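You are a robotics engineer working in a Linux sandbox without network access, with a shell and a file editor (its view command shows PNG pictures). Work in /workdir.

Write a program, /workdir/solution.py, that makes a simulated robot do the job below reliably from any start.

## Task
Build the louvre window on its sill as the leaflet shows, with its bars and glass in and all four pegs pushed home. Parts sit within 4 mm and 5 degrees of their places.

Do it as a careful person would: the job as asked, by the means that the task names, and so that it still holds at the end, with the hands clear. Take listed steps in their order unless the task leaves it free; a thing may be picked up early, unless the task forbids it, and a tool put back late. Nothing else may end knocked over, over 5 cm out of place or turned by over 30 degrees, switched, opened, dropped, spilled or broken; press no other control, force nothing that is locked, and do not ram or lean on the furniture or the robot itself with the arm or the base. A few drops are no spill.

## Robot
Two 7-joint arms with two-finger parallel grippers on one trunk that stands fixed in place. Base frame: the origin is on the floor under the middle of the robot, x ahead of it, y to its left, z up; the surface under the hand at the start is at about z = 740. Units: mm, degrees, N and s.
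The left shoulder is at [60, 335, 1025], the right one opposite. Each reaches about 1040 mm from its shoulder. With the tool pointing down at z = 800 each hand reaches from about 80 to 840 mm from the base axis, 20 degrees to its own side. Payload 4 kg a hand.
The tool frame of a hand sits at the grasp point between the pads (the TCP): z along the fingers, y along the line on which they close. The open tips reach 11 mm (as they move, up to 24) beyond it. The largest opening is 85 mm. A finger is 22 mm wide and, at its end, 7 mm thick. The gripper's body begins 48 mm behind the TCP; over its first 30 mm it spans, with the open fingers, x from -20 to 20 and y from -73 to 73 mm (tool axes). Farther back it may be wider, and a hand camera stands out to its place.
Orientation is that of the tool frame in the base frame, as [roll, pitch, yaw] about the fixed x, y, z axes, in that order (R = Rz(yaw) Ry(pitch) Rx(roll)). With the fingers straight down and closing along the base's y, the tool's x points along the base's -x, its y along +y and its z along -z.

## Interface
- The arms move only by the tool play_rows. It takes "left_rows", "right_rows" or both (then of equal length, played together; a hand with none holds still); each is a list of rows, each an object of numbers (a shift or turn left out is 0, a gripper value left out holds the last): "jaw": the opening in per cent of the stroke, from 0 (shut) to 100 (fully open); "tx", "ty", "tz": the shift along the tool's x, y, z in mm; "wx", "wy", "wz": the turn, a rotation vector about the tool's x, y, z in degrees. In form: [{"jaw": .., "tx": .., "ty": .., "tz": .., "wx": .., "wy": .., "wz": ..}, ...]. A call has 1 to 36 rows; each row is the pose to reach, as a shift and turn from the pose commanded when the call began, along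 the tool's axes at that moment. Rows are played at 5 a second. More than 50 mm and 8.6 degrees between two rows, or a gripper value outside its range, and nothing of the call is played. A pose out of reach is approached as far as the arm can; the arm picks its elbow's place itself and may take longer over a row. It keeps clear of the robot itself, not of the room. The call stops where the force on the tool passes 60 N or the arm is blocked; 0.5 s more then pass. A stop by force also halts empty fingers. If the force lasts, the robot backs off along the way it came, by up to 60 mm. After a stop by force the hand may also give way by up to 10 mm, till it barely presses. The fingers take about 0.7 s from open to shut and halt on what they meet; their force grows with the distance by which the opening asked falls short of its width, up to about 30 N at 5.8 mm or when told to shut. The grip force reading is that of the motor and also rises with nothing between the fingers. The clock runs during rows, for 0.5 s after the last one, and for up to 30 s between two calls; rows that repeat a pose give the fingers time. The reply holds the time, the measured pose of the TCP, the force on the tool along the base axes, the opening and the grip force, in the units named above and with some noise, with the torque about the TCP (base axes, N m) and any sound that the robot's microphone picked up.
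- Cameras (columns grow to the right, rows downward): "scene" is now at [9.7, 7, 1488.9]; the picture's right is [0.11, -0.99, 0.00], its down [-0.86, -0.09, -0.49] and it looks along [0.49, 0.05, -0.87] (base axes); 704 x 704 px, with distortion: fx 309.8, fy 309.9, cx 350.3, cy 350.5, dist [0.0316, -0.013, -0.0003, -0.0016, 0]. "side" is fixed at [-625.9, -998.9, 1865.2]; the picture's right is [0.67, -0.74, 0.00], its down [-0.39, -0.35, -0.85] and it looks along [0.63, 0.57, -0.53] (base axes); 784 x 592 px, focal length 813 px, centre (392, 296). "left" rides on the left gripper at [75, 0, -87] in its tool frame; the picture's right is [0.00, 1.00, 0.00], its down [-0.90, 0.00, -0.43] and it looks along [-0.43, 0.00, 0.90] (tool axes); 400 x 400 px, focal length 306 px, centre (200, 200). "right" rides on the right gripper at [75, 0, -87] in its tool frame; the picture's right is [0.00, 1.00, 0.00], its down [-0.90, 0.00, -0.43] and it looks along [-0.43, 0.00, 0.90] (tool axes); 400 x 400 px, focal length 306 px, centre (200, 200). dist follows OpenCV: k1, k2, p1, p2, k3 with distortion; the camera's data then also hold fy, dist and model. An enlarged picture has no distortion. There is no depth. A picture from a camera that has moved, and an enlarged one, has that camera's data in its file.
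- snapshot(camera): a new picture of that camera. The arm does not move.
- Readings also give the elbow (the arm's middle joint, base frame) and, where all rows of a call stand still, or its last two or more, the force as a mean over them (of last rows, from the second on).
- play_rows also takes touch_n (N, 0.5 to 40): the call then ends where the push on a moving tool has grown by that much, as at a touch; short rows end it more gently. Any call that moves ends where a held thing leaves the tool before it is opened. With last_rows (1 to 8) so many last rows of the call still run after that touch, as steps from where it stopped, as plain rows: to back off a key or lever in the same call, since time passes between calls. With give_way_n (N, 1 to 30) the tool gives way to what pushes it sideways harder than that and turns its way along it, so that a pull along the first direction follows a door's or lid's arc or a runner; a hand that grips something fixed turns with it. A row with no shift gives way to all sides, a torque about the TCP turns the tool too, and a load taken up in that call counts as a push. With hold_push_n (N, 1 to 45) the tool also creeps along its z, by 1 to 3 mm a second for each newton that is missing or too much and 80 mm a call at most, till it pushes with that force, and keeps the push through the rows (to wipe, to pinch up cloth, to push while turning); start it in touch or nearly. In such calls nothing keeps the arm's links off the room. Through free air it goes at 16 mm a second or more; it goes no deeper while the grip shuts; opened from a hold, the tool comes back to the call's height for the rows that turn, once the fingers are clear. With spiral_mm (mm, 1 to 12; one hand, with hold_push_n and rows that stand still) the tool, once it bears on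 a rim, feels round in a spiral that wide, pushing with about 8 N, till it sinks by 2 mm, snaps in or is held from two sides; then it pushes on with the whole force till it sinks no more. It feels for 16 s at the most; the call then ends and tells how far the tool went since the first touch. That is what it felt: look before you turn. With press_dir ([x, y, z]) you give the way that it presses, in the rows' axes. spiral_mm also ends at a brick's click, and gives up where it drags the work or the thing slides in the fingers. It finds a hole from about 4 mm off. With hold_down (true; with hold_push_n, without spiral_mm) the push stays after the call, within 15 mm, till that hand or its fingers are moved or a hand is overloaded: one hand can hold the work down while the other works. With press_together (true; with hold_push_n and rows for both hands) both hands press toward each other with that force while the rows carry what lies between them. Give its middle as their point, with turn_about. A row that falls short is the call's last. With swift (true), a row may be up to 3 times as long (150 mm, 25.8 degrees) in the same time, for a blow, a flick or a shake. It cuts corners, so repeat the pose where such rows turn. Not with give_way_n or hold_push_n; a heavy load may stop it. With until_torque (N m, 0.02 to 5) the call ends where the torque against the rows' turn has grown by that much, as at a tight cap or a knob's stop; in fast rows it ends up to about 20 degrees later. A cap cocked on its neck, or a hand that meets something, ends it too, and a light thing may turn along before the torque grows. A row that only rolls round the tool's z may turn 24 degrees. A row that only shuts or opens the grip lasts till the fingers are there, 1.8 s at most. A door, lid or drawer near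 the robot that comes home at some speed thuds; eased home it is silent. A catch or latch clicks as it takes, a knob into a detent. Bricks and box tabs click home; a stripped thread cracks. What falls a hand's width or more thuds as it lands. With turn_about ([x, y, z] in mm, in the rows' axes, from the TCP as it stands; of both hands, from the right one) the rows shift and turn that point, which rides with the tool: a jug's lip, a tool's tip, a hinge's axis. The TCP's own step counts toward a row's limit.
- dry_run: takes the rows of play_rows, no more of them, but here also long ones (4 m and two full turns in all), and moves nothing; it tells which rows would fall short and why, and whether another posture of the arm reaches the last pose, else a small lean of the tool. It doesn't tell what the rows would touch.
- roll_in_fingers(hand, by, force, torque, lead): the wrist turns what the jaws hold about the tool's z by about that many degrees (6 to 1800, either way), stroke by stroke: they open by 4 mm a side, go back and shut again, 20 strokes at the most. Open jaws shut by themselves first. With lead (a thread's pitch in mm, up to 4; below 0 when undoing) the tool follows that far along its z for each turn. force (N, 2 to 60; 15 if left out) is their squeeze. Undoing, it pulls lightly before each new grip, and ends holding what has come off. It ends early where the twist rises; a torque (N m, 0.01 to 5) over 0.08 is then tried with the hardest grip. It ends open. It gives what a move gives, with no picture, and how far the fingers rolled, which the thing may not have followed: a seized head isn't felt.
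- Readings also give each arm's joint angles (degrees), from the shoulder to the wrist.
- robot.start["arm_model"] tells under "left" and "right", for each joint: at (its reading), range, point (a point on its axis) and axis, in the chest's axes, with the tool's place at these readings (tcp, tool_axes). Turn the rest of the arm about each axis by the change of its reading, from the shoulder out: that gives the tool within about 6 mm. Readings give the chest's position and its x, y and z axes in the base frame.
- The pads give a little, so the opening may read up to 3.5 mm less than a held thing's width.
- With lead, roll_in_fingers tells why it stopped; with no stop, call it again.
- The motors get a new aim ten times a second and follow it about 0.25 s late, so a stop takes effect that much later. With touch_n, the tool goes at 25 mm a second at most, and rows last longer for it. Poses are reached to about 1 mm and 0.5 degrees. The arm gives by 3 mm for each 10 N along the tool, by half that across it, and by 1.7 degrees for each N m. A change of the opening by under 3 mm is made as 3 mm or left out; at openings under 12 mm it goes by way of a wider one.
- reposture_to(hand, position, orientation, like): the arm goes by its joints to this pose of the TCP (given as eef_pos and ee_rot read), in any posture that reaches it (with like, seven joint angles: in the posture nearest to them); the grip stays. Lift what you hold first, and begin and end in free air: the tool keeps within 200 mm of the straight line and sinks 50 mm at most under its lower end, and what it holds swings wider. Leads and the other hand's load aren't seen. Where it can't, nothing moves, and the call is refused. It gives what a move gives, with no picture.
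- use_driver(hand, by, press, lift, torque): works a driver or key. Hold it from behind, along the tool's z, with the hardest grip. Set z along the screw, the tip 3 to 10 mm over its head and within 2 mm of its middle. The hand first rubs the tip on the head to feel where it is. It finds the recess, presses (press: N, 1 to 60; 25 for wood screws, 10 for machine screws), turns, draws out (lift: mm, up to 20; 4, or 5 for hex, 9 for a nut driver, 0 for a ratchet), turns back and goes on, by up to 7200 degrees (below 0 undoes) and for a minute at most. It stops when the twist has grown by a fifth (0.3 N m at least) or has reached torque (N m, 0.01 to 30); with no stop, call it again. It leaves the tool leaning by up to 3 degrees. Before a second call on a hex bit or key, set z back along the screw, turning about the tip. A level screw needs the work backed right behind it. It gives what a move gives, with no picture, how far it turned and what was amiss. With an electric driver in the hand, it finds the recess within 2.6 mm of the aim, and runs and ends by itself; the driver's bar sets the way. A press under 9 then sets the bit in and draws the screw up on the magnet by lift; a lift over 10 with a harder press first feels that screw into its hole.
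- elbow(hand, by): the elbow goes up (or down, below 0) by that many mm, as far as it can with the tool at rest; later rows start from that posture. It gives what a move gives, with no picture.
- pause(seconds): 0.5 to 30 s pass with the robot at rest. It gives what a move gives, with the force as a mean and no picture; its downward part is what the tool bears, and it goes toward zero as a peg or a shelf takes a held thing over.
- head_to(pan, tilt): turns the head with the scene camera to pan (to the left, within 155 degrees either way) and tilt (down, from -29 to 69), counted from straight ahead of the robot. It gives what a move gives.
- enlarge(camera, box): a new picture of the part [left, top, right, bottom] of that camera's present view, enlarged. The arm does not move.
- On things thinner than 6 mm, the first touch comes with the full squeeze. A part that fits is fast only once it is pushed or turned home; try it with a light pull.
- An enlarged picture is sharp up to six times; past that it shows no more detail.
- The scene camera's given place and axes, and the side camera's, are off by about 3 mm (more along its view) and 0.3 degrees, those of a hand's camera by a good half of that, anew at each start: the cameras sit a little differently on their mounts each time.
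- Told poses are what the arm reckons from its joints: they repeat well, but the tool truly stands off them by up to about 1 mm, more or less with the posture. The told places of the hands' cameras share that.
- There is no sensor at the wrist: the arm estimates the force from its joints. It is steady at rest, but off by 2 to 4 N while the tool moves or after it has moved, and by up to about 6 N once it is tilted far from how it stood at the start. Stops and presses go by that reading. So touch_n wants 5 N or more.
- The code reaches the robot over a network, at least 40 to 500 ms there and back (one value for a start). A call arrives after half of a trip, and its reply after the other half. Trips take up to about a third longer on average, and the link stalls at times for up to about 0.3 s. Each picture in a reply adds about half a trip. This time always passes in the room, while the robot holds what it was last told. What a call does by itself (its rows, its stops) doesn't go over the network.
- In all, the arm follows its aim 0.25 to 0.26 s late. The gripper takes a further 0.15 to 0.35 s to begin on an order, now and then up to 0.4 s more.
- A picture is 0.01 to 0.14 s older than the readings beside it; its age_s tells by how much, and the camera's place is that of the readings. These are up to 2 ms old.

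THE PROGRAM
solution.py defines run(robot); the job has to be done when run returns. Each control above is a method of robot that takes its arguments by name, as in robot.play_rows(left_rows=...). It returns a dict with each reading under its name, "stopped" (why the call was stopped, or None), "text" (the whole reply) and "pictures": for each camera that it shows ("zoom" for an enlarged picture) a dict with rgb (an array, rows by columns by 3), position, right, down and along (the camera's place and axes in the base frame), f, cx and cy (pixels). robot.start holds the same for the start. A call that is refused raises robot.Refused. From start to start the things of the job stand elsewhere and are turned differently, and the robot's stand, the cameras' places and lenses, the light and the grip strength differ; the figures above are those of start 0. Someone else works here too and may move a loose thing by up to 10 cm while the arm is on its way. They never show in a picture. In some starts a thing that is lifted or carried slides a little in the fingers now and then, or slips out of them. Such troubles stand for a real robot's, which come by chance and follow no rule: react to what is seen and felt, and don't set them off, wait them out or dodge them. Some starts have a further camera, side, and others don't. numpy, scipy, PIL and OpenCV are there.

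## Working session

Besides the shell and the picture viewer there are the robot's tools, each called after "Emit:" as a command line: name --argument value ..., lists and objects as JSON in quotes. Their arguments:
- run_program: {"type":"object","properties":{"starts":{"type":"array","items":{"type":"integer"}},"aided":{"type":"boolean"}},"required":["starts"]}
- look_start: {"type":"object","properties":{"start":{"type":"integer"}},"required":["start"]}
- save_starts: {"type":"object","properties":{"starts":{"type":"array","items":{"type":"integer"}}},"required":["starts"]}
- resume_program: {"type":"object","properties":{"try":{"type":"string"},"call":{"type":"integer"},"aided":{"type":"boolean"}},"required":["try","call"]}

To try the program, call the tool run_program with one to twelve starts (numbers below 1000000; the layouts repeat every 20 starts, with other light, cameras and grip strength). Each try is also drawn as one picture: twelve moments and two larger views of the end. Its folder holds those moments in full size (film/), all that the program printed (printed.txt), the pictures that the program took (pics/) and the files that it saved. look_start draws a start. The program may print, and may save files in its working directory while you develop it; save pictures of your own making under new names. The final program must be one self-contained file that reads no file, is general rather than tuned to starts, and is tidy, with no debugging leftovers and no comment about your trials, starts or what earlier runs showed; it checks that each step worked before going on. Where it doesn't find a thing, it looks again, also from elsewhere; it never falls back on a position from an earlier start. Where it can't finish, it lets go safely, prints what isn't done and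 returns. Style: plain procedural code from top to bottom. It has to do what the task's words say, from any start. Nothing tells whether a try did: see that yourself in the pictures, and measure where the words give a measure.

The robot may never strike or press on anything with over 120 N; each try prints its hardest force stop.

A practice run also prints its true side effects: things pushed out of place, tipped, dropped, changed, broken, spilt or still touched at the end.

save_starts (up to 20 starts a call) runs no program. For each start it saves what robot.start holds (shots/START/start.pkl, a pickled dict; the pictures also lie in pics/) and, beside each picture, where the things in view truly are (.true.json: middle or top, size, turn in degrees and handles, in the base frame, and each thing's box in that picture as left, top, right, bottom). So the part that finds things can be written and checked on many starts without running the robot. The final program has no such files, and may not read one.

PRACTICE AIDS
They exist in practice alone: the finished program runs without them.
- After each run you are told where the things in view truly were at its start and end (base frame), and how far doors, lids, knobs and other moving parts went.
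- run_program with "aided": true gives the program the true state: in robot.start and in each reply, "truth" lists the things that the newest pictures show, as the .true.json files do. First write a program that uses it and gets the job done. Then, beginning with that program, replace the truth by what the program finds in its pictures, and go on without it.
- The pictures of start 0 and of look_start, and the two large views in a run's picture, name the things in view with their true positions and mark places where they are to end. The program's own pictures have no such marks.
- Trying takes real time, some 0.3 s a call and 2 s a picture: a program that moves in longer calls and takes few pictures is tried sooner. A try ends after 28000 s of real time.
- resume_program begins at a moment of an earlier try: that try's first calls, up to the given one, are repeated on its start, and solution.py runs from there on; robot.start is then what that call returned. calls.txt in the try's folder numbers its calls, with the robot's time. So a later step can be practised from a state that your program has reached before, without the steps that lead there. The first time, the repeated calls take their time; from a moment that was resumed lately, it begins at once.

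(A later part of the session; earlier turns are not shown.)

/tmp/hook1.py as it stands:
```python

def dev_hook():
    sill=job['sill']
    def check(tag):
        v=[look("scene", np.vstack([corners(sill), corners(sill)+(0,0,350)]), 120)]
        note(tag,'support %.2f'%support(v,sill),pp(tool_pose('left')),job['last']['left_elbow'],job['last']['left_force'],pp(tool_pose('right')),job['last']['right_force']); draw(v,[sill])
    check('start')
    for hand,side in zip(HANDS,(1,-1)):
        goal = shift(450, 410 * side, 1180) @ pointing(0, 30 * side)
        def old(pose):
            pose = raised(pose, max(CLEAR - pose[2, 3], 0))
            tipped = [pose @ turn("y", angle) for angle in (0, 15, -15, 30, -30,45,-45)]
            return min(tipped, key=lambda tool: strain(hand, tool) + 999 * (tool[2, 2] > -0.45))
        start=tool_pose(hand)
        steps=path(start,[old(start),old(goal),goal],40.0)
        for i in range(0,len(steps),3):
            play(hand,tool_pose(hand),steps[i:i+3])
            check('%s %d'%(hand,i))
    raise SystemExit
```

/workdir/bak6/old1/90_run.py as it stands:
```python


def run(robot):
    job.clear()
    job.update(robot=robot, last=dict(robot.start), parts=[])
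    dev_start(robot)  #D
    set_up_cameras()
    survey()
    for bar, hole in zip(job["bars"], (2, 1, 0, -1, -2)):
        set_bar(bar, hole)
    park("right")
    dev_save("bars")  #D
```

```bash
cd /workdir/dev; cat 50_handle.py 60_steps.py
```

```text
# ---------------------------------------------------------------- handling parts

def held(hand):
    return contents(job[hand])[0]


def close_on(hand, part, width):
    """Shuts the fingers. Tells whether they have the part, which then counts as held."""
    note("grip", part["name"], fmt(job["last"][hand + "_force"]), job["last"][hand + "_joint angles"])  #D
    if abs(set_jaws(hand, 0) - width) > 3:
        note("WIDTH", job["last"][hand + "_width"])  #D
        return False
    part["holder"] = job[hand]
    job[hand].update(width=width, trail=[tool_pose(hand)])
    return True


def draw_out(hand, step):
    """Draws the held part out of the window by a step. If it is so fast that the window would come along, it is let go."""
    start = tool_pose(hand)
    for _ in range(3):
        if feel(hand, shift(*step) @ start, 12, stride=3.0) and norm(job["last"][hand + "_force"]) < 15:
            job[hand]["trail"] = [pose for pose in job[hand]["trail"] if norm((pose - start)[:3, 3]) > norm(step)] + [tool_pose(hand)]
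            return
        move(hand, start, stride=3.0)
        wiggle(hand, step / norm(step), 2)
    move(hand, start, stride=3.0)
    let_go(hand, job[hand]["width"] + 15)
    raise Trouble("a part is stuck in the window")


def pick(part, opening, hover, lift, roll=0):
    """Takes a part from above and lifts it, unless its hand has it already."""
    hand, grip, width = GRIPS[part["name"]]
    if part["holder"] is job[hand]:
        return
    grip = turn("x", roll) @ grip
    base = part["holder"] or part
    for _ in range(4):
        travel(hand, backed(part["pose"] @ grip, hover), opening)
        views = [look(hand, corners(base), 25)]
        if not spot(views, base):
            find(base)
            continue
        draw(views, [base] + contents(base))  #D
        goal = part["pose"] @ grip
        move(hand, backed(goal, 50))
        if feel(hand, goal, 10, stride=5.0) and close_on(hand, part, width):
            if base is job["sill"]:
                draw_out(hand, lift * part["pose"][:3, 2])
            elif lift:
                move(hand, backed(tool_pose(hand), lift), stride=15.0)
            job[hand]["trail"] = [tool_pose(hand)]
            return
        set_jaws(hand, opening)
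        move(hand, backed(tool_pose(hand), hover))
    part.update(holder=None, astray=True)
    raise Trouble("cannot get hold of the " + part["name"])


def tool_for(hand, goal):
    """The tool's pose that puts the held part at the goal."""
    return goal @ inverse(held(hand)["pose"]) @ tool_pose(hand)


def check_sill():
    """Makes sure that the sill and the jambs have stayed in their places, as far as the arms let them be seen."""
    sill = job["sill"]
    view = look("scene", window_corners(), 20)
    align(view, sill, (2, 2, 0, 0, 0, 0))
    note("check", view["id"], "%.2f" % support([view], sill, *job["jambs"]), len(outline(view, sill)), "%.2f" % support([view], sill))  #D
    if len(outline(view, sill)) > 80 and support([view], sill, *job["jambs"]) < 0.55:
        raise Trouble("the sill is not where it was")


def approach(hand, goal, opening=None, height=CLEAR):
    """Travels to a goal at the window, with a look at the sill before the hand comes down."""
    move(hand, *route(hand, goal, height), opening=opening)
    check_sill()
    move(hand, goal)


def sight(hand, anchors, margin):
    """Measures the held part, which may have slid, against the parts that it is to meet.

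    Gives how far it is from where it was thought to be, or None if it or they are not seen.
    """
    part, tool = held(hand), tool_pose(hand)
    before, points, found = part["pose"], corners(part), []
    views = [look(hand, points[points[:, 2] < points[:, 2].min() + 130], margin), look("scene", points, 70)]
    for view in views:
        align(view, anchors[0], (3, 3, 3, 0, 0, 0))
    fit(views, [(anchor, np.zeros(6)) for anchor in anchors], 1.5, {view["camera"]: LENS for view in views})
    for slide, span in ((0, (10, 3, 20, 1, 5, 1)), (25, (12, 3, 15, 1, 8, 1)), (0, (25, 3, 25, 2, 15, 2)), (20, (12, 4, 15, 12, 12, 2))):
        part["pose"] = backed(tool, -slide) @ inverse(tool) @ before
        found.append((measure_about(views, part, tool, span, np.array(IN_FINGERS) * (3 if found else 1)), part["pose"]))
        if found[-1][0] > 0.85:
            break
    seen, part["pose"] = max(found, key=lambda result: result[0])
    note("sight", [v["id"] for v in views], fmt(between(tool, part["pose"] @ inverse(before) @ tool)), "held", fmt([f[0] for f in found], 2), fmt([support([v], job[hand]) for v in views], 2), "anchors", fmt([support([v], a) for a in anchors for v in views], 2), [fmt(apply(v["pose"] @ inverse(v["told"] @ job[v["camera"]]["mount"]), points.mean(0)) - points.mean(0), 1) for v in views]); draw(views, [job[hand]] + anchors)  #D
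    if seen > 0.68 and support(views, anchors[0]) > 0.6:
        return norm(corners(part) - points).max()
    part["pose"] = before
    return None


def slide_in(hand, seat, way, force, short):
    """Pushes the held part along the way to its seat. Tells whether it got there, or less than short mm from it."""
    def left():
        note("in", fmt(between(seat, held(hand)["pose"]), 2), fmt(job["last"][hand + "_force"]))  #D
        return (seat - held(hand)["pose"])[:3, 3] @ way
    feel(hand, shift(*way * (left() + 4)) @ tool_pose(hand), force)
    return left() < short


def insert(hand, anchors, seat, entry, lead, force, gap, short=6.0):
    """Puts the held part into the seat, which is a pose on the first of the anchors.

    entry leads from the seat to where the part just meets the mouth, in the part's frame.
    lead is the point that goes in first. Before each go it is measured, gap mm from the mouth.
    """
    part, entry = held(hand), np.array(entry, float)
    out = entry / norm(entry)
    way = -seat[:3, :3] @ out
    for _ in range(5):
        move(hand, tool_for(hand, seat @ shift(*entry + gap * out)), stride=15.0)
        error = sight(hand, anchors, gap + 20)
        if error is None:
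            raise Trouble("the %s or its place is not to be seen where it should be" % part["name"])
        if error > 8:
            continue
        settle(hand, tool_for(hand, seat @ shift(*entry + 5 * out)), apply(inverse(tool_pose(hand)) @ part["pose"], lead))
        note("lined", fmt(apply(part["pose"], lead) - apply(seat @ shift(*entry + 5 * out), lead), 2), fmt(between(seat, part["pose"])[3:], 2), job["last"][hand + "_joint angles"])  #D
        if slide_in(hand, seat, way, force, short):
            return
        draw_out(hand, way * ((apply(seat, entry + gap * out) - part["pose"][:3, 3]) @ way))
    raise Trouble("the %s does not go in" % part["name"])


def let_go(hand, opening, back=60.0):
    """Opens the fingers and draws them back. The part is astray until it has been seen again."""
    held(hand).update(holder=None, astray=True)
    set_jaws(hand, opening)
    move(hand, backed(tool_pose(hand), back), stride=15.0)


def retrace(hand):
    """Carries the held part back along the way it came, to just over where it was taken."""
    trail = job[hand]["trail"][::-1]
    follow(hand, [step for pose, after in zip([tool_pose(hand)] + trail, trail) for step in path(pose, [after], 45.0)[:-1]] + trail[-1:])
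    job[hand]["trail"] = [tool_pose(hand)]


def put_down(hand):
    """Lowers the held part until it rests on something, and lets go."""
    feel(hand, raised(tool_pose(hand), TABLE - 8 - corners(held(hand))[:, 2].min()), 8, stride=3.0)
    let_go(hand, job[hand]["width"] + 15)

# ---------------------------------------------------------------- bars, jambs and glass

def bar_seat(hole):
    """A bar's place on the sill, turned so that the right hand reaches it at ease."""
    seat = shift(BAR_X, hole * BAR_PITCH, -BAR_DEPTH)
    heading = np.degrees(np.arctan2(*(apply(job["sill"]["pose"], seat[:3, 3]) - SHOULDER["right"])[1::-1]))
    return seat @ turn("z", (heading - yaw_of(job["sill"]["pose"])) / 2 - 10)


def lean_back(bar):
    """Leans a bar that the right hand has in its hole away from the robot, where it stays. Upright, it would not."""
    foot = job["sill"]["pose"] @ shift(*bar["seat"][:3, 3])
    goal = foot @ turn("y", np.degrees(BAR_SWAY / BAR_LENGTH)) @ inverse(foot) @ seat_of(bar)
    step = (goal - bar["pose"])[:2] @ BAR_TOP
    settle("right", shift(*step) @ tool_pose("right"))
    call("play_rows", right_rows=[{"jaw": 13.5 / 0.85}] * 4)


def put_bar(bar):
    hand = "right"
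    pick(bar, opening=30, hover=60, lift=72)
    move(hand, tool_for(hand, raised(seat_of(bar), BAR_DEPTH + 39)))
    insert(hand, [job["sill"]], seat_of(bar), (0, 0, BAR_DEPTH), (0, 0, 0), 9, gap=39)
    lean_back(bar)
    let_go(hand, 30, 45)


def put_jamb(jamb):
    hand, sill = "left", job["sill"]
    pick(jamb, opening=55, hover=60, lift=56)
    x, y, _ = apply(inverse(sill["pose"]), jamb["pose"][:3, 3])
    way = [(min(x, -125), y), (-125, jamb["seat"][1, 3]), jamb["seat"][:2, 3]]
    move(hand, *[tool_for(hand, sill["pose"] @ shift(x, y, TENON + 26)) for x, y in way], stride=14.0)
    insert(hand, [sill], seat_of(jamb), (0, 0, TENON), (0, 0, -TENON), 12, gap=26)
    let_go(hand, 55)


def put_blade(blade):
    hand = "left"
    pick(blade, opening=24, hover=170, lift=90)
    approach(hand, tool_for(hand, seat_of(blade) @ shift(z=125)), height=1110)
    insert(hand, [job["sill"], *job["jambs"]], seat_of(blade), (0, 0, CLIP_DEPTH + 8), (0, 0, 0), 8, gap=28)
    let_go(hand, 16, 70)


# ---------------------------------------------------------------- the head rail

def bar_leans():
    """How far the top of each bar is off its hole, as seen from the head and, across that, from the right hand."""
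    sill, views = job["sill"], view_window()
    for y in (-150, -60):
        travel("right", shift(*apply(sill["pose"], (-50, y, 315))) @ turn("z", 45) @ pointing(15), opening=85)
        views.append(look("right"))
    for bar in job["bars"]:
        bar["pose"] = seat_of(bar)
        measure(views, bar, (0, 0, 0, 1.8, 1.8, 0), (0.3, 0.3, 0.3, 1.2, 1.2, 0))
    draw(views, job["bars"] + [sill])  #D
    return np.array([(inverse(sill["pose"]) @ bar["pose"] - bar["seat"])[:2] @ BAR_TOP for bar in job["bars"]])


def gather_bars():
    """Makes the bars all lean alike, so that the holes of the head rail can meet them. Gives how far their tops are off."""
    hand = "right"
    for _ in range(8):
        leans = bar_leans()
        note("LEANS", *map(fmt, leans))  #D
        middle = (leans.min(0) + leans.max(0)) / 2
        if norm(leans - middle).max() < 2:
            return middle
        for bar, lean in zip(job["bars"], leans):
            if norm(lean - (BAR_SWAY + 0.5, 0)) > 1.5:
                grip = shift(*(bar["pose"] - seat_of(bar))[:3] @ BAR_TOP) @ seat_of(bar) @ shift(-5, 0, BAR_LENGTH + 4) @ pointing(22)
                travel(hand, backed(grip, 30), 24, height=1045)
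                settle(hand, grip)
                set_jaws(hand, 0)
                lean_back(bar)
                set_jaws(hand, 24)
                move(hand, backed(tool_pose(hand), 30), stride=15.0)
    raise Trouble("the bars do not stand in line")


def pick_rail():
    pick(job["rail"], opening=74, hover=150, lift=45)


def set_rail_aside():
    """Lays the head rail on the empty stand of the jambs. From the table it is carried low, round the window."""
    hand, rail, stand = "left", job["rail"], job["stand"]
    low = not rail["holder"]
    height = 870 if low else 1100
    if rail["holder"] is job[hand]:
        travel(hand, parking(hand))
    find(stand)
    pick_rail()
    if low:
        ahead, along = job["sill"]["pose"][:3, :2].T
        start = aloft(hand, tool_pose(hand), height)
        move(hand, start, shift(*along * (along @ (stand["pose"] - rail["pose"])[:3, 3]) - 20 * ahead) @ start, stride=25.0)
    travel(hand, tool_for(hand, shift(*apply(stand["pose"], (0, 0, 32 + 20))) @ turn("z", -90)), height=height)
    put_down(hand)
    find_rail()


def clear_rail():
    """Moves the head rail if it lies in the way of the sill's pegs."""
    rail = job["rail"]
    for _ in range(3):
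        if not rail["holder"]:
            find_rail()
            x, y, _ = apply(inverse(job["sill"]["pose"]), corners(rail)).T
            if x.max() < -62 - PEG_ROOM or y.mean() > 220:
                return
        set_rail_aside()
    raise Trouble("the head rail lies in the way of the pegs")


def put_rail(rail):
    hand, sill = "left", job["sill"]
    if rail["holder"]:
        set_rail_aside()
    lean = gather_bars()
    find_rail()
    pick_rail()
    seat = seat_of(rail)
    approach(hand, tool_for(hand, raised(seat, TENON + 25)), height=1100)
    insert(hand, [sill, *job["jambs"]], raised(seat, 22), (0, 0, TENON - 22), (0, 0, -32), 8, gap=25, short=0)
    # The jambs have as much play as the bars, so the rail can go to meet those while it is on the tenons.
    over_bars = seat @ shift(*0.85 * lean)
    settle(hand, tool_for(hand, raised(over_bars, 18)))
    if not slide_in(hand, over_bars, -UP, 8, short=4):
        draw_out(hand, 45 * UP)
        raise Trouble("the head rail rests on a bar")
    move(hand, shift(*(seat - over_bars)[:2, 3], 1) @ tool_pose(hand), stride=2.0)
    slide_in(hand, seat, -UP, 8, short=4)
    let_go(hand, 85, 40)


# ---------------------------------------------------------------- pegs

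def peg_grip(roll=0):
    return turn("x", roll) @ GRIPS["peg"][1]


def gap_to_rack(points):
    pose, half = solids_of(job["rack"])[0]
    return (np.abs(apply(inverse(pose), points)) - half)[:, :2].max(1).min()


def next_peg():
    """An end peg of the block, with the roll of the grip, away from the other pegs, that the arm needs for it."""
    pegs = contents(job["block"])
    if not pegs: return job["pegs"][0]  #D
    find(job["rack"])
    find(job["block"])

    def cost(choice):
        peg, roll = choice
        fingers = apply(peg["pose"] @ peg_grip(roll), [(x, y, z) for x in (-11, 11) for y in (-21, 21) for z in (-5, 24)])
        drawn = peg["pose"] @ shift(-PEG_SHAFT - 6) @ peg_grip(roll)
        return strain("right", drawn) + 20 * max(-gap_to_rack(fingers), 0)
    peg, roll = min([(pegs[0 if roll >= 0 else -1], roll) for roll in ROLLS], key=cost)
    peg["roll"] = roll
    return peg


def room_for_pegs(pegs):
    """The least shift of the peg block that lets the fingers draw each peg out past the bar rack."""
    sweep = [(x, y, 0) for x in range(-88, 1, 4) for y in (-21, 0, 21)]
    points = np.vstack([corners(job["block"])] + [apply(peg["pose"], sweep) for peg in pegs])
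    steps = sorted(((x, y, 0) for x in range(-44, 45, 2) for y in range(-44, 1, 2)), key=np.linalg.norm)
    return next((step for step in steps if gap_to_rack(points + step) > 1), (0, 0, 0))


def fetch_peg(peg):
    """Draws a peg out of the block."""
    hand, block = "right", job["block"]
    pick(peg, opening=22, hover=100, lift=0, roll=peg["roll"])
    aside = shift(*room_for_pegs([peg] + contents(block)))
    note("aside", fmt(aside[:3, 3]), "roll", peg["roll"])  #D
    relocate(block, aside @ block["pose"])
    move(hand, aside @ tool_pose(hand), tool_for(hand, aside @ peg["pose"] @ shift(-PEG_SHAFT - 6)), stride=6.0)
    peg["pose"] = peg["pose"] @ turn("x", peg["roll"])
    job[hand]["trail"] = [tool_pose(hand)]


def rolled(hand, axis, tool, liked=0):
    """The turn about a peg's axis that lets the arm reach a tool pose, which is given in the peg's frame."""
    return turn("x", min(ROLLS, key=lambda roll: strain(hand, axis @ turn("x", roll) @ tool) + abs(roll - liked) / 100))


def back_beam(peg):
    """Sets the shut left fingers against the back of the beam, in line with the peg."""
    seat = seat_of(peg)
    tool = shift(11.5 - 2 * peg["seat"][0, 3], 0, -3) @ pointing(0, 90) @ shift(z=-24)
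    goal = seat @ rolled("left", seat, tool) @ tool
    behind = shift(*7 * seat[:3, 0]) @ goal
    approach("left", raised(behind, 30), opening=0)
    descend("left", behind)
    feel("left", goal, 6, stride=1.0)
    note("backed", fmt(apply(inverse(seat) @ tool_pose("left"), (0, 0, 24)) + (2 * peg["seat"][0, 3], 0, 0)), fmt(job["last"]["left_force"]), job["last"]["left_joint angles"], job["last"]["left_elbow"])  #D


def hands_off(peg):
    """Takes both hands away along the peg's axis, the right one upward as well."""
    way = seat_of(peg)[:3, 0]
    move("left", shift(*8 * way) @ tool_pose("left"), stride=5.0)
    move("right", shift(*-12 * way) @ tool_pose("right"), shift(*40 * UP - 40 * way) @ tool_pose("right"), stride=10.0)


def start_peg(peg):
    """Sets a peg into its hole, and wedges it there as far as the grip bears."""
    hand = "right"
    if peg["holder"] is job["block"]:
        fetch_peg(peg)
    seat = seat_of(peg)
    start = seat @ rolled(hand, seat @ shift(-PEG_SHAFT - 20), peg_grip()) @ shift(30 - PEG_SHAFT)
    goal = tool_for(hand, start @ shift(-50))
    beside = tool_for(hand, seat @ shift(-70, -230 - peg["seat"][1, 3], 50))
    travel(hand, beside, height=max(tool_pose(hand)[2, 3], beside[2, 3]))
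    check_sill()
    move(hand, raised(goal, 50 if peg["beam"] is job["sill"] else 0), goal)
    back_beam(peg)
    insert(hand, [peg["beam"]], start, (-30, 0, 0), (PEG_SHAFT, 0, 0), 8, gap=20, short=25.5)
    press(seat[:3, 0], 0, 18)
    peg.update(holder=None, astray=True, loose=True)
    set_jaws(hand, 24)


def push_peg(peg):
    """Pushes a peg home with the edge of the shut right fingertips, held so that the wrist bears little of it."""
    hand, seat = "right", seat_of(peg)
    proud = -between(seat, peg["pose"])[0]
    lean, low = (20, 4) if peg["beam"] is job["sill"] else (55, 1)
    tool = shift(-proud - PEG_HEAD - 14, 0, -low) @ pointing(lean) @ shift(11, 0, -24)
    ready = seat @ rolled(hand, seat, tool, 19 if peg["seat"][1, 3] > 0 else 0) @ tool
    approach(hand, raised(ready, 35), opening=0)
    back_beam(peg)
    descend(hand, ready)
    settle(hand, shift(*8 * seat[:3, 0]) @ ready)
    peg["loose"] = not press(seat[:3, 0], proud + 6, 44)


def put_peg(peg):
    if peg["beam"] is job["sill"]:
        clear_rail()
    if peg["holder"] is job["sill"]:
        push_peg(peg)
    else:
        start_peg(peg)
    hands_off(peg)
```

```bash
cd /workdir/dev; cat 70_recover.py 80_job.py 90_run.py
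```

```text
# ---------------------------------------------------------------- parts that went astray

# The core of each kind of part: a box, as its pose (x along its length) and half its size, and its colour.
CORES = {"bar": (shift(z=BAR_LENGTH / 2) @ turn("y", -90), np.array([BAR_LENGTH / 2, 4.6, 4.6]), "iron"),
         "jamb": (shift(z=JAMB_HEIGHT / 2) @ turn("y", -90), np.array([JAMB_HEIGHT / 2, 14, 29]), "wood"),
         "peg": (shift(17), np.array([33, 4.1, 4.1]), "beech"),
         "glass blade": (shift(z=38) @ turn("z", 90), np.array([123, 2.5, 38]), "pane"),
         "head rail": (shift(z=-16) @ turn("z", 90), np.array([175.0, 29, 16]), "wood")}
HALF_TURNS = [np.eye(4), turn("y", 180), turn("x", 180), turn("z", 180)]
CUBE = box_edges(box((-1, -1, -1), (1, 1, 1)), 0.08)[:, :3]
MEETING = np.array([370.0, 0.0, 1150.0])    # where a part goes from hand to hand
HOVER = 60.0


def furniture():
    """The table, and the leaflet that stands behind the sill."""
    return [box((0, -900, 0), (1200, 900, TABLE)), box((150, -230, -40), (300, 230, 260), job["sill"]["pose"])]


def solids_but(part):
    return furniture() + [solid for other in job["parts"] if other is not part for solid in solids_of(other)]


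def inside(points, solids, margin=0.0):
    return np.any([(np.abs(apply(inverse(pose), points)) < half + margin).all(-1) for pose, half in solids], axis=0)


def unexplained(view, part):
    """The view without the hands and the edges of all other things, and paler where those have the part's colour."""
    def hull(points):
        return cv2.convexHull(project(view, points).astype(np.int32))

    tint = CORES[part["name"]][2]
    edges, colours = np.ones((2, view["size"], view["size"]), np.float32)
    for other in job["parts"]:
        if other is not part and other["model"]["solids"]:
            points, along = np.split(outline(view, other), 2, axis=1)
            strokes = project(view, apply(other["pose"], np.stack([points - 2.5 * along, points + 2.5 * along], 1)))
            cv2.polylines(edges, list(strokes.astype(np.int32)), False, 0, int(2 + 2 * view["f"] / norm(between(view["pose"], other["pose"])[:3])))
            if other["model"]["tint"] == part["model"]["tint"]:
                cv2.fillConvexPoly(colours, hull(corners(other)), 0.6)
    for points in map(box_corners, view["arms"]):
        if apply(inverse(view["pose"]), points)[:, 2].min() > 0:
            cv2.fillConvexPoly(colours, hull(points), 0)
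    return {**view, "slopes": [slope * edges[..., None] for slope in view["slopes"]], tint: likeness(view, tint) * colours}


def rate_cores(views, part, twists, grain):
    """How well the views show the part's core at each pose, which has to rest on something and be clear of the other things."""
    _, half, tint = CORES[part["name"]]
    edges = box_edges(box(-half, half), half[0] / 8)
    spots = np.outer(np.linspace(-0.9, 0.9, 9), half) * (1, 0.5, 0.5)
    turns = Rotation.from_rotvec(twists[:, 3:], degrees=True)
    rating = 0
    for view in views:
        eyes = turns.inv().apply(view["pose"][:3, 3] - twists[:, :3])
        rim = (np.trunc(1.001 * edges[:, :3] / half) * eyes[:, None] > half).sum(2) == 1
        rating += rate_poses(view, np.eye(4), edges, {tint: spots}, twists, grain, rim + 1e-6)
    foot = twists[:, 2] - np.abs(turns.as_matrix()[:, 2]) @ half - TABLE
    return rating * (foot > -4) * np.where(foot < 50, 1, 0.85) * ~inside(twists[:, :3], solids_but(part), 1)


def hunt(views, part, point, reach):
    """Gives the pose of the part's core that suits the views best, in any attitude and up to reach mm beside the point."""
    _, half, tint = CORES[part["name"]]
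    random = job["random"]
    points = np.c_[point[:2] + random.uniform(-reach, reach, (400000, 2)), TABLE + 290 * random.random(400000) ** 2]
    points = points[~inside(points, solids_but(part), 1)]
    merit = sum(sample(likeness(view, tint), np.resize(project(view, points), (400, 1000, 2))).ravel()[:len(points)] for view in views)
    points = points[np.argsort(random.random(len(points)) * len(views) / 2 - merit)[:6000]]
    angles = random.uniform(-180, 180, (180000, 3))
    angles[::2, :2] = np.round(angles[::2, :2] / 90) * 90
    twists = np.c_[np.repeat(points, 30, axis=0), Rotation.from_euler("xyz", angles, degrees=True).as_rotvec(degrees=True)]
    for grain, kept in ((12, 2000), (9, 1000), (6, 500), (4, 300), (3, 200), (2, 100), (1.5, 100), (1.5, 1)):
        grain = min(grain, half[0] / 7)
        rating = np.concatenate([rate_cores(views, part, twists[i:i + 4000], grain) for i in range(0, len(twists), 4000)])
        best = np.repeat(twists[np.argsort(-rating)[:kept]], 25, axis=0)
        jitter = random.normal(0, grain / 2, best.shape) * random.exponential(1, (len(best), 1)) * (np.arange(len(best)) % 25 > 0)[:, None]
        turns = Rotation.from_rotvec(best[:, 3:], degrees=True)
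        twists = np.c_[best[:, :3] + turns.apply(jitter[:, :3] * (2, 1, 1)),
                       (turns * Rotation.from_rotvec(jitter[:, 3:] / (half[1:].max(), half[0], half[0]))).as_rotvec(degrees=True)]
    note("hunt", [v["id"] for v in views], pp(from_twist(best[0])), "%.2f" % (rating.max() / len(views)))  #D
    return from_twist(best[0])


def recognise(views, part, poses):
    """Fits a part whose core has about one of the poses, whichever way round it lies. Tells whether it is seen there."""
    core, half, _ = CORES[part["name"]]
    found = []
    for pose in poses:
        for flip in HALF_TURNS[:2 if half[1] == half[2] else 4]:
            part["pose"] = pose @ flip @ inverse(core)
            measure_about(views, part, pose, (16, 3, 3, 6, 2, 2), (8, 4, 4, 8, 4, 4))
            free = ~inside(apply(part["pose"] @ core, 0.7 * half * CUBE), solids_but(part))
            found.append((free.mean() * np.mean(sorted(support([view], part) for view in views)[1:]), part["pose"]))
    seen, part["pose"] = max(found, key=lambda result: result[0])
    note("recognise", pp(part["pose"] @ core), fmt([f[0] for f in found], 2), fmt([support([v], part) for v in views], 2)); draw(views, [part])  #D
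    return seen > (0.9 if part["name"] == "peg" else 0.78)


def look_round(point, radius):
    """Views of a place on the table, from the head and from three sides with the nearer hand."""
    park()
    views = [look("scene", point, radius)]
    hand = free_hands(point[1])[0]
    for ahead, aside, spin in ((0, 110, 0), (110, 0, 90), (-100, 0, 90)):
        x, y = np.clip(point[:2] + (ahead, aside * SIDE[hand]), (300, -600), (680, 600))
        spin += max(np.degrees(np.arctan2(abs(y) - SHOULDER["left"][1], x)), 0) * 1.3
        travel(hand, aloft(hand, shift(x, y) @ pointing(0, spin * SIDE[hand]), CLEAR + 20), opening=85)
        views.append(look(hand, point, radius))
    return views


def locate(part):
    """Finds a part that lies about, searching ever farther from where it was lost. Gives the views that show it."""
    core, half, _ = CORES[part["name"]]
    last = part["pose"]
    for aside, reach in ((0, 220), (0, 400), (250, 300), (-250, 300)):
        point = np.r_[(last @ core)[:2, 3] + (0, aside), TABLE + 40]
        views = [unexplained(view, part) for view in look_round(point, reach)]
        point = hunt(views, part, point, reach)[:3, 3]
        for _ in range(2):
            views = look_round(point, half[0] + 40)
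            poses = [hunt(shown, part, point, half[0] / 2 + 10) for shown in ([unexplained(view, part) for view in views], views)]
            if recognise(views, part, poses):
                return views
            point = (part["pose"] @ core)[:3, 3]
    part["pose"] = last
    raise Lost("cannot find the " + part["name"])


def usual_grips(part):
    """The grips by which a part can be fitted. Each comes with the turn of the part into itself that makes it the usual one."""
    core, (_, usual, width) = CORES[part["name"]][0], GRIPS[part["name"]]
    rolls = range(0, 360, 15) if part["model"]["rounds"] else [0]
    flips = HALF_TURNS[:{"bar": 2, "head rail": 2, "glass blade": 4}.get(part["name"], 1)]
    turns = [core @ turn("x", roll) @ flip @ inverse(core) for roll in rolls for flip in flips]
    return [{"tool": same @ raised(usual, higher), "width": width, "cost": higher, "turn": same} for same in turns for higher in (0, 6)]


def grips_on(part, hand):
    """The ways in which a hand may take a part, with their costs: as it is held for fitting, or anywhere round its core."""
    core, half, _ = CORES[part["name"]]
    fitter = hand == GRIPS[part["name"]][0]
    grips = usual_grips(part) if fitter else []
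    rolls = range(0, 360, 12 if part["model"]["rounds"] else 90)
    places = np.linspace(-1, 1, 15) * (112 if part["name"] == "bar" else min(63, 0.7 * half[0]))
    for roll, along, depth, lean, spin in itertools.product(rolls, places, (28, 20, 14, 9, 7.5, 4), (0, -20, 20), (0, 180)):
        across, deep = half[1:] if roll % 180 == 0 else half[:0:-1]
        if min(1.4 * deep, 12) < depth < 2 * deep + 10:
            tool = core @ turn("x", roll) @ shift(along, 0, deep - depth) @ pointing(lean, spin) @ shift(z=-finger_reach(2 * across))
            grips.append({"tool": tool, "width": 2 * across, "cost": 90 + 60 * fitter + abs(lean) / 2 + 200 / depth, "turn": None})
    return grips


def awkwardness(hand, tools, liked):
    """How hard each pose of the tool is for the arm: its reach, the bend and turn of its wrist, the way that it points."""
    way = tools[:, :3, 2]
    arm = tools[:, :3, 3] - WRIST * way - SHOULDER[hand]
    reach = norm(arm)
    bend = np.degrees(np.arccos((arm * way).sum(1) / reach)) - np.interp(reach, (250, 500, 660, 730), (96, 57, 30, 8))
    slant = np.degrees(np.arccos(np.clip(way @ liked / norm(liked), -1, 1)))
    excess = [reach - 680, 280 - reach, 3 * (bend - 105), np.abs(wrist_turn(hand, tools)[0] - 20) - 155, 3 * (slant - 50)]
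    return slant / 2 + 4 * np.maximum(excess, 0).sum(0)


def clash(solids, way, others):
    """Whether boxes that arrive along the way meet the other boxes: so they do if no plane parts some pair."""
    mine, theirs = (np.array([pose[:3].T * np.r_[half - 0.7, 1][:, None] for pose, half in boxes]) for boxes in (solids, others))
    mine, theirs = np.repeat(mine, len(others), axis=0), np.tile(theirs, (len(solids), 1, 1))
    spans = np.concatenate([mine[:, :3], theirs[:, :3], np.tile(200 * way, (len(mine), 1, 1))], axis=1)
    first, second = np.triu_indices(7, 1)
    planes = np.cross(spans[:, first], spans[:, second])
    apart = np.abs(planes @ (mine[:, 3] - 200 * way - theirs[:, 3])[..., None])[..., 0]
    return not (apart > np.abs(planes @ spans.swapaxes(1, 2)).sum(2) + 1e-6).any(1).all()


def rank_grips(part, hand, poses, cost_of):
    """The hand's grips on the part, each with the one of the part's poses that suits it best, as (cost, hand, grip, pose)."""
    middles = (poses @ CORES[part["name"]][0])[:, :2, 3]
    ranked = []
    for grip in grips_on(part, hand):
        tools = poses @ grip["tool"]
        lever = norm(tools[:, :2, 3] - middles)
        costs = grip["cost"] + cost_of(tools @ shift(z=-HOVER)) + lever / 4 + np.maximum(lever - 60, 0)
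        ranked.append((costs.min(), hand, grip, poses[costs.argmin()]))
    return [choice for choice in ranked if choice[0] < 350]


def open_hand(part, grip, aside=0.0, back=0.0):
    """The boxes round the open hand at a grip, its finger tips as far ahead as when it has shut."""
    opening = min(grip["width"] + 14, 85)
    ahead = finger_reach(grip["width"]) - finger_reach(opening)
    return hand_solids(part["pose"] @ grip["tool"] @ shift(0, aside, ahead - back), opening)


def leaves_room(part, hand, grip):
    """Whether the hand that fits the part, if it is not this one, can take it over from this grip."""
    fitter, giver = GRIPS[part["name"]][0], [(pose, half + 5) for pose, half in open_hand(part, grip)]
    return hand == fitter or any(not clash(open_hand(part, usual), (part["pose"] @ usual["tool"])[:3, 2], giver)
                                 for usual in usual_grips(part))


def first_workable(part, choices, is_clear, moves):
    """The cheapest choice that is clear of other things and that the arms can follow, of those unlike any tried before."""
    tried = part.setdefault("tried", [])
    for cost, hand, grip, pose in sorted(choices, key=lambda choice: choice[0])[:12000]:
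        tool = pose @ grip["tool"]
        if any(norm(tool[:3, 3] - old[:3, 3]) < 20 and np.trace(tool[:3, :3].T @ old[:3, :3]) > 2.8 for old in tried):
            continue
        if is_clear(grip, pose) and leaves_room(part, hand, grip):
            tried.append(tool)
            note("plan", hand, "%.0f" % cost, grip["turn"] is not None, grip.get("aside", ""), grip["width"], pp(tool), len(tried))  #D
            if all(can_follow(*move) for move in moves(hand, grip, pose)):
                return hand, grip, pose
    tried.clear()
    raise Trouble("no hand can get at the " + part["name"])


def plan_fetch(part):
    """The hand and grip for a part that lies about. For a low one, a finger may first shove a neighbour aside."""
    others = solids_but(part)
    firm = furniture() + [solid for other in job["parts"] if other["holder"] or other is part for solid in solids_of(other)]

    def is_clear(grip, pose):
        way, aside = (pose @ grip["tool"])[:3, 2], grip["aside"]
        return not (clash(open_hand(part, grip), way, firm) or clash(open_hand(part, grip, aside), way, others)
                    or clash(open_hand(part, grip, aside, HOVER), -UP, others + solids_of(part)))

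    def moves(hand, grip, pose):
        tool = pose @ grip["tool"]
        return [(hand, [*route(hand, tool @ shift(z=-HOVER)), tool @ shift(z=-HOVER), tool, backed(tool, 85)])]

    choices = []
    for hand in free_hands(0):
        for cost, _, grip, pose in rank_grips(part, hand, part["pose"][None], lambda tools: awkwardness(hand, tools, -UP)):
            low = np.ptp(corners(part)[:, 2]) < 22 and abs((pose @ grip["tool"])[2, 1]) < 0.15
            choices += [(cost + 60 * bool(aside) + abs(aside), hand, {**grip, "aside": aside}, pose)
                        for aside in ((0, -8, 8, -16, 16, -24, 24) if low else (0,))]
    return first_workable(part, choices, is_clear, moves)[:2]


def from_meeting(hand, tool):
    """The poses that lead an empty hand from a part in the other one to where it parks."""
    hover = tool @ shift(z=-HOVER)
    return [hover, *turning(hand, shift(y=180 * SIDE[hand]) @ hover, parking(hand))]


def uprighting(hand, part, tool):
    """The poses that turn a part in its usual grip upright."""
    usual = GRIPS[part["name"]][1]
    return turning(hand, tool, shift(*tool[:3, 3] - usual[:3, 3]) @ usual)


def plan_passing(giver, taker):
    """The taker's grip on the part that the giver holds, and the part's pose for that."""
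    part = held(giver)
    others = [(pose, half + 4) for pose, half in hand_solids(tool_pose(giver), job[giver]["width"] + 14)] + solids_of(part)

    def is_clear(grip, pose):
        inward = (part["pose"] @ inverse(pose))[:3, 1] * SIDE[giver]
        return not (clash(open_hand(part, grip), (part["pose"] @ grip["tool"])[:3, 2], others)
                    or clash(open_hand(part, grip, 0, HOVER), inward, others))

    def moves(_, grip, pose):
        giving, taking = tool_for(giver, pose), pose @ grip["tool"]
        after = [] if grip["turn"] is None else uprighting(taker, part, taking)
        return [(giver, turning(giver, tool_pose(giver), giving) + from_meeting(giver, giving)),
                (taker, [*from_meeting(taker, taking)[::-1], taking, *after])]

    poses = np.tile(shift(*MEETING), (6000, 1, 1))
    poses[:, :3, :3] = Rotation.random(len(poses), job["random"]).as_matrix()
    poses = poses @ inverse(CORES[part["name"]][0])
    costs = awkwardness(giver, tool_for(giver, poses), np.array([0.3, -0.8 * SIDE[giver], -0.5]))
    poses, costs = poses[costs < 30], costs[costs < 30]
    choices = rank_grips(part, taker, poses, lambda tools: costs + awkwardness(taker, tools, np.array([0.3, -0.7 * SIDE[taker], -0.7])))
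    return first_workable(part, choices, is_clear, moves)[1:]


def seize(hand, part, grip):
    """Goes in along the fingers and takes the part."""
    start, goal, aside = tool_pose(hand), part["pose"] @ grip["tool"], grip.get("aside", 0)
    settle(hand, goal @ shift(0, aside, 10 - HOVER))
    if aside and feel(hand, goal @ shift(0, aside, -16), 8, stride=4.0):
        move(hand, goal @ shift(0, -3 * np.sign(aside), -16), goal @ shift(z=-16), stride=3.0)
    feel(hand, goal, 8, stride=4.0)
    note("seize", fmt(between(goal, tool_pose(hand))))  #D
    if not (norm(between(goal, tool_pose(hand))) < 4 and close_on(hand, part, grip["width"])):
        set_jaws(hand, grip["width"] + 14)
        move(hand, start, stride=15.0)
        raise Trouble("cannot get hold of the " + part["name"])
    part["tried"].clear()
    if grip["turn"] is not None:
        part.update(pose=part["pose"] @ grip["turn"], astray=False)


def fetch_stray(part):
    """Takes up a part that lies about, with whichever hand and grip can get at it."""
    for holder in (job["rack"], job["block"], job["stand"]):
        attempt(find, holder)
    views = locate(part)
    park()
    hand, grip = plan_fetch(part)
    travel(hand, part["pose"] @ grip["tool"] @ shift(0, grip["aside"], -HOVER), grip["width"] + 14)
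    views.append(look(hand))
    fit(views, [(part, (2, 2, 2, 2, 2, 2))])
    note("near", fmt([support([v], part) for v in views], 2)); draw(views[-1:], [part])  #D
    seize(hand, part, grip)
    if part["name"] == "peg":
        sunk = inside(apply(part["pose"], np.outer(np.arange(PEG_SHAFT), (1, 0, 0))), solids_but(part)).sum()
        move(hand, tool_for(hand, part["pose"] @ shift(-sunk - 4 if sunk else 0)), stride=6.0)
    move(hand, backed(tool_pose(hand), 85), stride=10.0)
    job[hand]["trail"] = [tool_pose(hand)]


def pass_over(part):
    """Passes the held part to the other hand, unless it turns out to have swung in the fingers."""
    giver, taker = HANDS if part["holder"] is job["left"] else HANDS[::-1]
    if contents(job[taker]):
        retrace(taker)
        put_down(taker)
        park()
    aside = shift(*MEETING + (50, 250 * SIDE[giver], 0) - (part["pose"] @ CORES[part["name"]][0])[:3, 3])
    move(giver, raised(tool_pose(giver), max(CLEAR - 50 - corners(part)[:, 2].min(), 0)), aside @ tool_pose(giver), stride=25.0)
    grip, pose = plan_passing(giver, taker)
    move(giver, *turning(giver, tool_pose(giver), tool_for(giver, pose)), stride=25.0)
    way = from_meeting(taker, part["pose"] @ grip["tool"])
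    move(taker, *way[::-1], stride=25.0, opening=grip["width"] + 14)
    views, before = [look(taker), look("scene", corners(part), 60)], part["pose"]
    for span in ((10, 4, 10, 6, 10, 4), (25, 4, 20, 6, 90, 4)):
        part["pose"] = before
        seen = measure_about(views, part, tool_pose(giver), span, np.array(span) / 2)
        note("offered", fmt(between(before, part["pose"])), fmt([support([v], part) for v in views], 2), job["last"][giver + "_joint angles"]); draw(views, [part])  #D
        if seen > 0.7:
            break
    else:
        part["pose"] = before
    if seen > 0.7 and norm(between(before @ grip["tool"], part["pose"] @ grip["tool"])) < 20:
        seize(taker, part, grip)
        set_jaws(giver, job[giver]["width"] + 14)
        move(giver, *from_meeting(giver, tool_pose(giver)), stride=25.0)
    else:
        move(taker, *way, stride=25.0)
    park()


def recover(part):
    """Brings a part that is astray into the usual grip of its hand, and holds it upright."""
    if part["holder"] is None:
        fetch_stray(part)
    for _ in range(3):
        if part["astray"]:
            pass_over(part)
    hand = GRIPS[part["name"]][0]
    if not part["astray"] and (part["name"] in ("bar", "jamb") or tool_pose(hand)[2, 3] > CLEAR):
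        move(hand, *uprighting(hand, part, tool_pose(hand)))
        job[hand]["trail"] = [tool_pose(hand)]


# ---------------------------------------------------------------- the job

def attempt(step, *arguments):
    """Does a step. Tells whether it went without trouble."""
    try:
        step(*arguments)
    except (Trouble, job["robot"].Refused) as trouble:
        note("TROUBLE", trouble); dev_trouble()  #D
        print("Trouble: %s." % trouble)
        return False
    return True


def withdraw():
    """Takes the hands away from the window after a trouble."""
    park()
    for hand in filter(laden, HANDS):
        retrace(hand)


def review(part):
    """Looks at the window, and for the part in its seat if it has been let go. One that does not seem home gets a second look."""
    views = view_window()
    if (part["holder"] is job["sill"] or (part["astray"] and not part["holder"])) and not inspect(views, part):
        missed = part["astray"] and part["name"] == "peg"
        inspect(look_round(seat_of(part)[:3, 3], 70) if missed else view_window(), part)


def install(part, beam, seat, put):
    """Works at a part until a picture shows it home in its seat on the beam."""
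    if any(p["home"] and p["name"] == part["name"] and p["beam"] is beam and norm(p["seat"][:3, 3] - seat[:3, 3]) < 1 for p in job["parts"]): return  #D
    part.update(beam=beam, seat=seat)
    for _ in range(14):
        dev_save("%s%d_%d" % (part["name"], sum(p["home"] and p["name"] == part["name"] for p in job["parts"]) + 1, _))  #D
        stray = next((other for other in (job["rail"], part) if other["astray"]), None)
        if not (attempt(recover, stray) if stray else attempt(put, part)):
            attempt(withdraw)
        if not attempt(review, part):
            review(part)
        if part["home"]:
            return
    raise Trouble("the %s does not go home" % part["name"])


def build():
    """The leaflet's steps, in their order."""
    sill, rail = job["sill"], job["rail"]
    for bar, hole in zip(job["bars"], (2, 1, 0, -1, -2)):
        install(bar, sill, bar_seat(hole), put_bar)
    for jamb, y in zip(job["jambs"], (JAMB_Y, -JAMB_Y)):
        install(jamb, sill, shift(FRAME_X, y), put_jamb)
    for y in (JAMB_Y, -JAMB_Y):
        install(next_peg(), sill, shift(-62, y, -15), put_peg)
    for index, blade in enumerate(job["blades"]):
        install(blade, sill, shift(FRAME_X) @ clip_frame(index), put_blade)
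    install(rail, sill, shift(FRAME_X, 0, JAMB_HEIGHT + 32), put_rail)
    for y in (JAMB_Y, -JAMB_Y):
        install(next_peg(), rail, shift(-29, y, -16), put_peg)


def stand_down():
    """Puts down what the hands hold, where it came from if the way there is free, and parks them."""
    for hand, step in itertools.product(HANDS, (retrace, put_down)):
        if contents(job[hand]):
            attempt(step, hand)
    attempt(park)


def run(robot):
    job.clear()
    job.update(robot=robot, last=dict(robot.start), parts=[], random=np.random.default_rng(0))
    dev_start(robot)  #D
    try:
        if not dev_resume():  #D
            set_up_cameras(); survey()  #D
        #F set_up_cameras()
        #F survey()
        build()
    except (Trouble, Lost, robot.Refused) as trouble:
        note("GAVE UP", trouble); dev_trouble()  #D
        print("Stopping, as %s." % trouble)
        stand_down()
    missing = [part["name"] for part in job["parts"] if part["name"] in IN_SEAT and not part["home"]]
    print("Not in place: %s." % ", ".join(missing) if missing else "The window is built.")
```

```bash
cd /workdir/dev; cat dbg.py fuse.py hook1.py t21.py; cat ../sub.py
```

```text
# ================================================================ development only
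import pickle, time
DBG={'n':0,'calls':0,'views':[]}
def fmt(a,n=1): return '['+' '.join('%.*f'%(n,x) for x in np.ravel(a))+']'
def pp(P): return fmt(P[:3,3])+fmt(Rotation.from_matrix(P[:3,:3]).as_euler('xyz',degrees=True),2)
def note(*a):
    with open('log.txt','a') as f: print('%d'%DBG['calls'],*a,file=f)
def dev_start(robot):
    DBG.update(n=0,calls=0,views=[])
    class R:
        Refused=robot.Refused; start=robot.start
        def __getattr__(s,k):
            def f(**kw):
                r=getattr(robot,k)(**kw); DBG['calls']+=1
                if k not in('enlarge','dry_run') and not(k=='pause' and DBG.get('reply',{}).get('stopped')): DBG['reply']=r
                if k=='enlarge': DBG['rgb']=r['pictures']['zoom']['rgb']
                if r.get('truth'): DBG['truth']=r['truth']
                if k in('play_rows','reposture_to'):
                    hs=[h for h in HANDS if h+'_rows' in kw] or HANDS
                    snd=[l for l in r['text'].splitlines() if 'sound' in l.lower() or 'heard' in l.lower()]
                    if r['stopped'] or snd or max(norm(np.array(r[h+'_force'])) for h in hs)>7 or DBG.get('loud'):
                        note('   >',k,*[(h[0],fmt(r[h+'_eef_pos']),fmt(r[h+'_force']),r[h+'_width']) for h in hs],(r['stopped'] or '').replace('the force on the tool changed by as much as was asked','TOUCH').split('; the commanded pose')[0][:250],*snd)
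                return r
            return f
    job['robot']=R()
_look=look
def look(camera, points=None, margin=15.0):
    v=_look(camera,points,margin); v['id']=DBG['calls']; v['rgb']=DBG['rgb']
    d={k:v[k] for k in('camera','told','f','centre','arms','pose','id')}; d['rgb']=cv2.imencode('.jpg',v['rgb'][...,::-1],[1,97])[1]
    d['parts']=[(p['name'],p['pose']) for p in job['parts']]; d['tool']={h:tool_pose(h) for h in HANDS}
    with open('views.pkl','ab') as f: pickle.dump(d,f)
    return v
def overlay(view,parts,size=600):
    k=size/view['rgb'].shape[0]; im=cv2.resize(np.ascontiguousarray(view['rgb'][...,::-1]),None,fx=k,fy=k,interpolation=cv2.INTER_CUBIC)
    for part in parts:
        P,way,off=match_edges(view,part,1.0)
        for u,o in zip(project(view,apply(part['pose'],P))*k-.5,off):
            cv2.circle(im,(int(u[0]*16),int(u[1]*16)),16,(0,255,0) if abs(o)<0.8 else (255,0,255),-1,cv2.LINE_AA,4)
    cv2.putText(im,str(view['id']),(5,20),0,.7,(0,255,255),2)
    return im
def draw(views,parts):
    for v in views: cv2.imwrite('ov%04d.jpg'%v['id'],overlay(v,parts))
def dev_save(name):
    name=name.replace(' ','_'); note('==== SAVE',name,'call',DBG['calls'])
    pickle.dump({k:v for k,v in job.items() if k not in('robot','last')},open('job_%s.pkl'%name,'wb'))
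def dev_load(path):
    job.update(pickle.load(open(path,'rb')))
    for h in HANDS: relocate(job[h],tool_pose(h))
def dev_resume():
    if RESUME: dev_load(RESUME)
    if 'dev_hook' in globals(): dev_hook()
    return bool(RESUME)
def dev_trouble():
    note(DBG['reply']['text'])
    dev_save('trouble%d'%DBG['calls'])
    for c,p in(('scene',[(300,-550,740),(800,600,1000)]),('left',None),('right',None)): draw([look(c,p)],[])
_next_peg=next_peg
def next_peg():
    for p in job['pegs']:
        if 'seat' in p and not p['home']: return p
    return _next_peg()
# fault injection: part['fuse'] = number of moving rows after which the fingers open
_call=call
def call(control, **kw):
    if control=='play_rows':
        for hand in HANDS:
            rows=kw.get(hand+'_rows')
            for part in contents(job[hand]):
                if rows and part.get('fuse') is not None and len([k for k in kw if k.endswith('_rows')])==1:
                    k=part['fuse']
                    if k>=len(rows): part['fuse']-=len(rows); continue
                    part['fuse']=None; jaw=float(min(100,(job[hand]['width']+14)/.85))
                    note('DROP',part['name'],'from',pp(part['pose']),'row',k,'of',len(rows))
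                    rows=rows[:k]+[{**r,'jaw':jaw} for r in (rows+rows[-1:]*3)[k:k+3]]
                    job['robot'].play_rows(**{hand+'_rows':rows})
                    job['robot'].pause(seconds=1.5)
                    return _call('play_rows',**{hand+'_rows':[{'jaw':0.0}]*2})
    return _call(control, **kw)
FUSES={'bars':1,'jambs':0,'pegs':0,'blades':2,'rail':1}
_build=build
def build():
    r=np.random.default_rng(int(abs(job['sill']['pose'][0,3])*1000))
    if not job.get('fused'):
        for k,n in FUSES.items():
            ps=job[k] if k!='rail' else [job[k]]
            for i in r.permutation(len(ps))[:n]:
                if not ps[i]['home']: ps[i]['fuse']=int(r.integers(14,28) if k=='pegs' else r.integers(5,17))
    job['fused']=True
    _build()
def dev_hook():
    peg=[p for p in job['pegs'] if 'seat' in p and not p['home']][0]
    review(peg)
def put_blade(b): raise Lost('stop here')
exec(open('/workdir/dev/off.py').read()); exec(open('/workdir/dev/cases.py').read())
import ik,os
LOG=[]
def note(*a): LOG.append(' '.join(map(str,a)))
TP={}
def tool_pose(h): return TP[h]
def can_follow(h,p): return True
def chain(part):
    for h in HANDS: TP[h]=parking(h)
    job['last']={h+'_joint angles':PARKED for h in HANDS}
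    t0=time.time(); part['holder']=None; part['tried']=[]; job['random']=np.random.default_rng(0)
    try:
        hand,grip=plan_fetch(part); print(LOG[-1],'along %.0f'%(inverse(CORES[part['name']][0])@grip['tool'])[0,3],'%.0fs'%(time.time()-t0))
        for _ in range(3):
            if grip['turn'] is not None: break
            part['holder']=job[hand]; TP[hand]=part['pose']@grip['tool']; job[hand]['width']=grip['width']; giver=hand; part['tried']=[]
            hand=HANDS[hand=='left']; t0=time.time(); grip,part['pose']=plan_passing(giver,hand); print('     ',LOG[-1],'%.0fs'%(time.time()-t0))
    except (Lost,Trouble) as e: print(e,'%.0fs'%(time.time()-t0))
    sys.stdout.flush()
if 'start' in sys.argv[1]:
    for a in sys.argv[1:]:   # run:save:call
        run,name,i=a.split(':'); restore(run,name,load_views(run)[int(i)]); print(a,end=': '); chain([p for p in job['parts'] if p['astray']][0])
    sys.exit()
for r in map(int,sys.argv[1].split(',')):
    for c in cases('039_start%d'%r):
        t=c['truth']
        if t['centre'][2]<700 or (len(sys.argv)>2 and c['name'] not in sys.argv[2]) or (r,c['n']) in((42,2),(42,4),(42,10),(44,1),(44,2),(44,4),(42,8),(44,8),(54,8)): continue
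        restore(c['run'],'drop%d'%c['n']); job["rail"]["model"]=RAIL; part=job['parts'][c['part']]; part['holder']=None; job['random']=np.random.default_rng(0)
        f='/tmp/pose_%d_%d.npy'%(r,c['n'])
        if os.path.exists(f): part['pose']=np.load(f)
        else:
            views=[unpack2(c['V'][i]) for i in c['views']]; half=CORES[part['name']][1]
            recognise(views,part,[hunt(s,part,np.array(t['centre']),half[0]/2+10) for s in([unexplained(v,part) for v in views],views)]); np.save(f,part['pose'])
        print(r,c['n'],c['name'],t['centre'],t['tilt'],end=': '); chain(part)
def sub(path, old, new, count=1):
    path='/workdir/dev/'+path; s=open(path).read(); assert old in s, (path, old); open(path,'w').write(s.replace(old,new,count))
def between(path, a, b, new):
    path='/workdir/dev/'+path; s=open(path).read(); i=s.index(a); j=s.index(b,i) if b else len(s); open(path,'w').write(s[:i]+new+s[j:])
```

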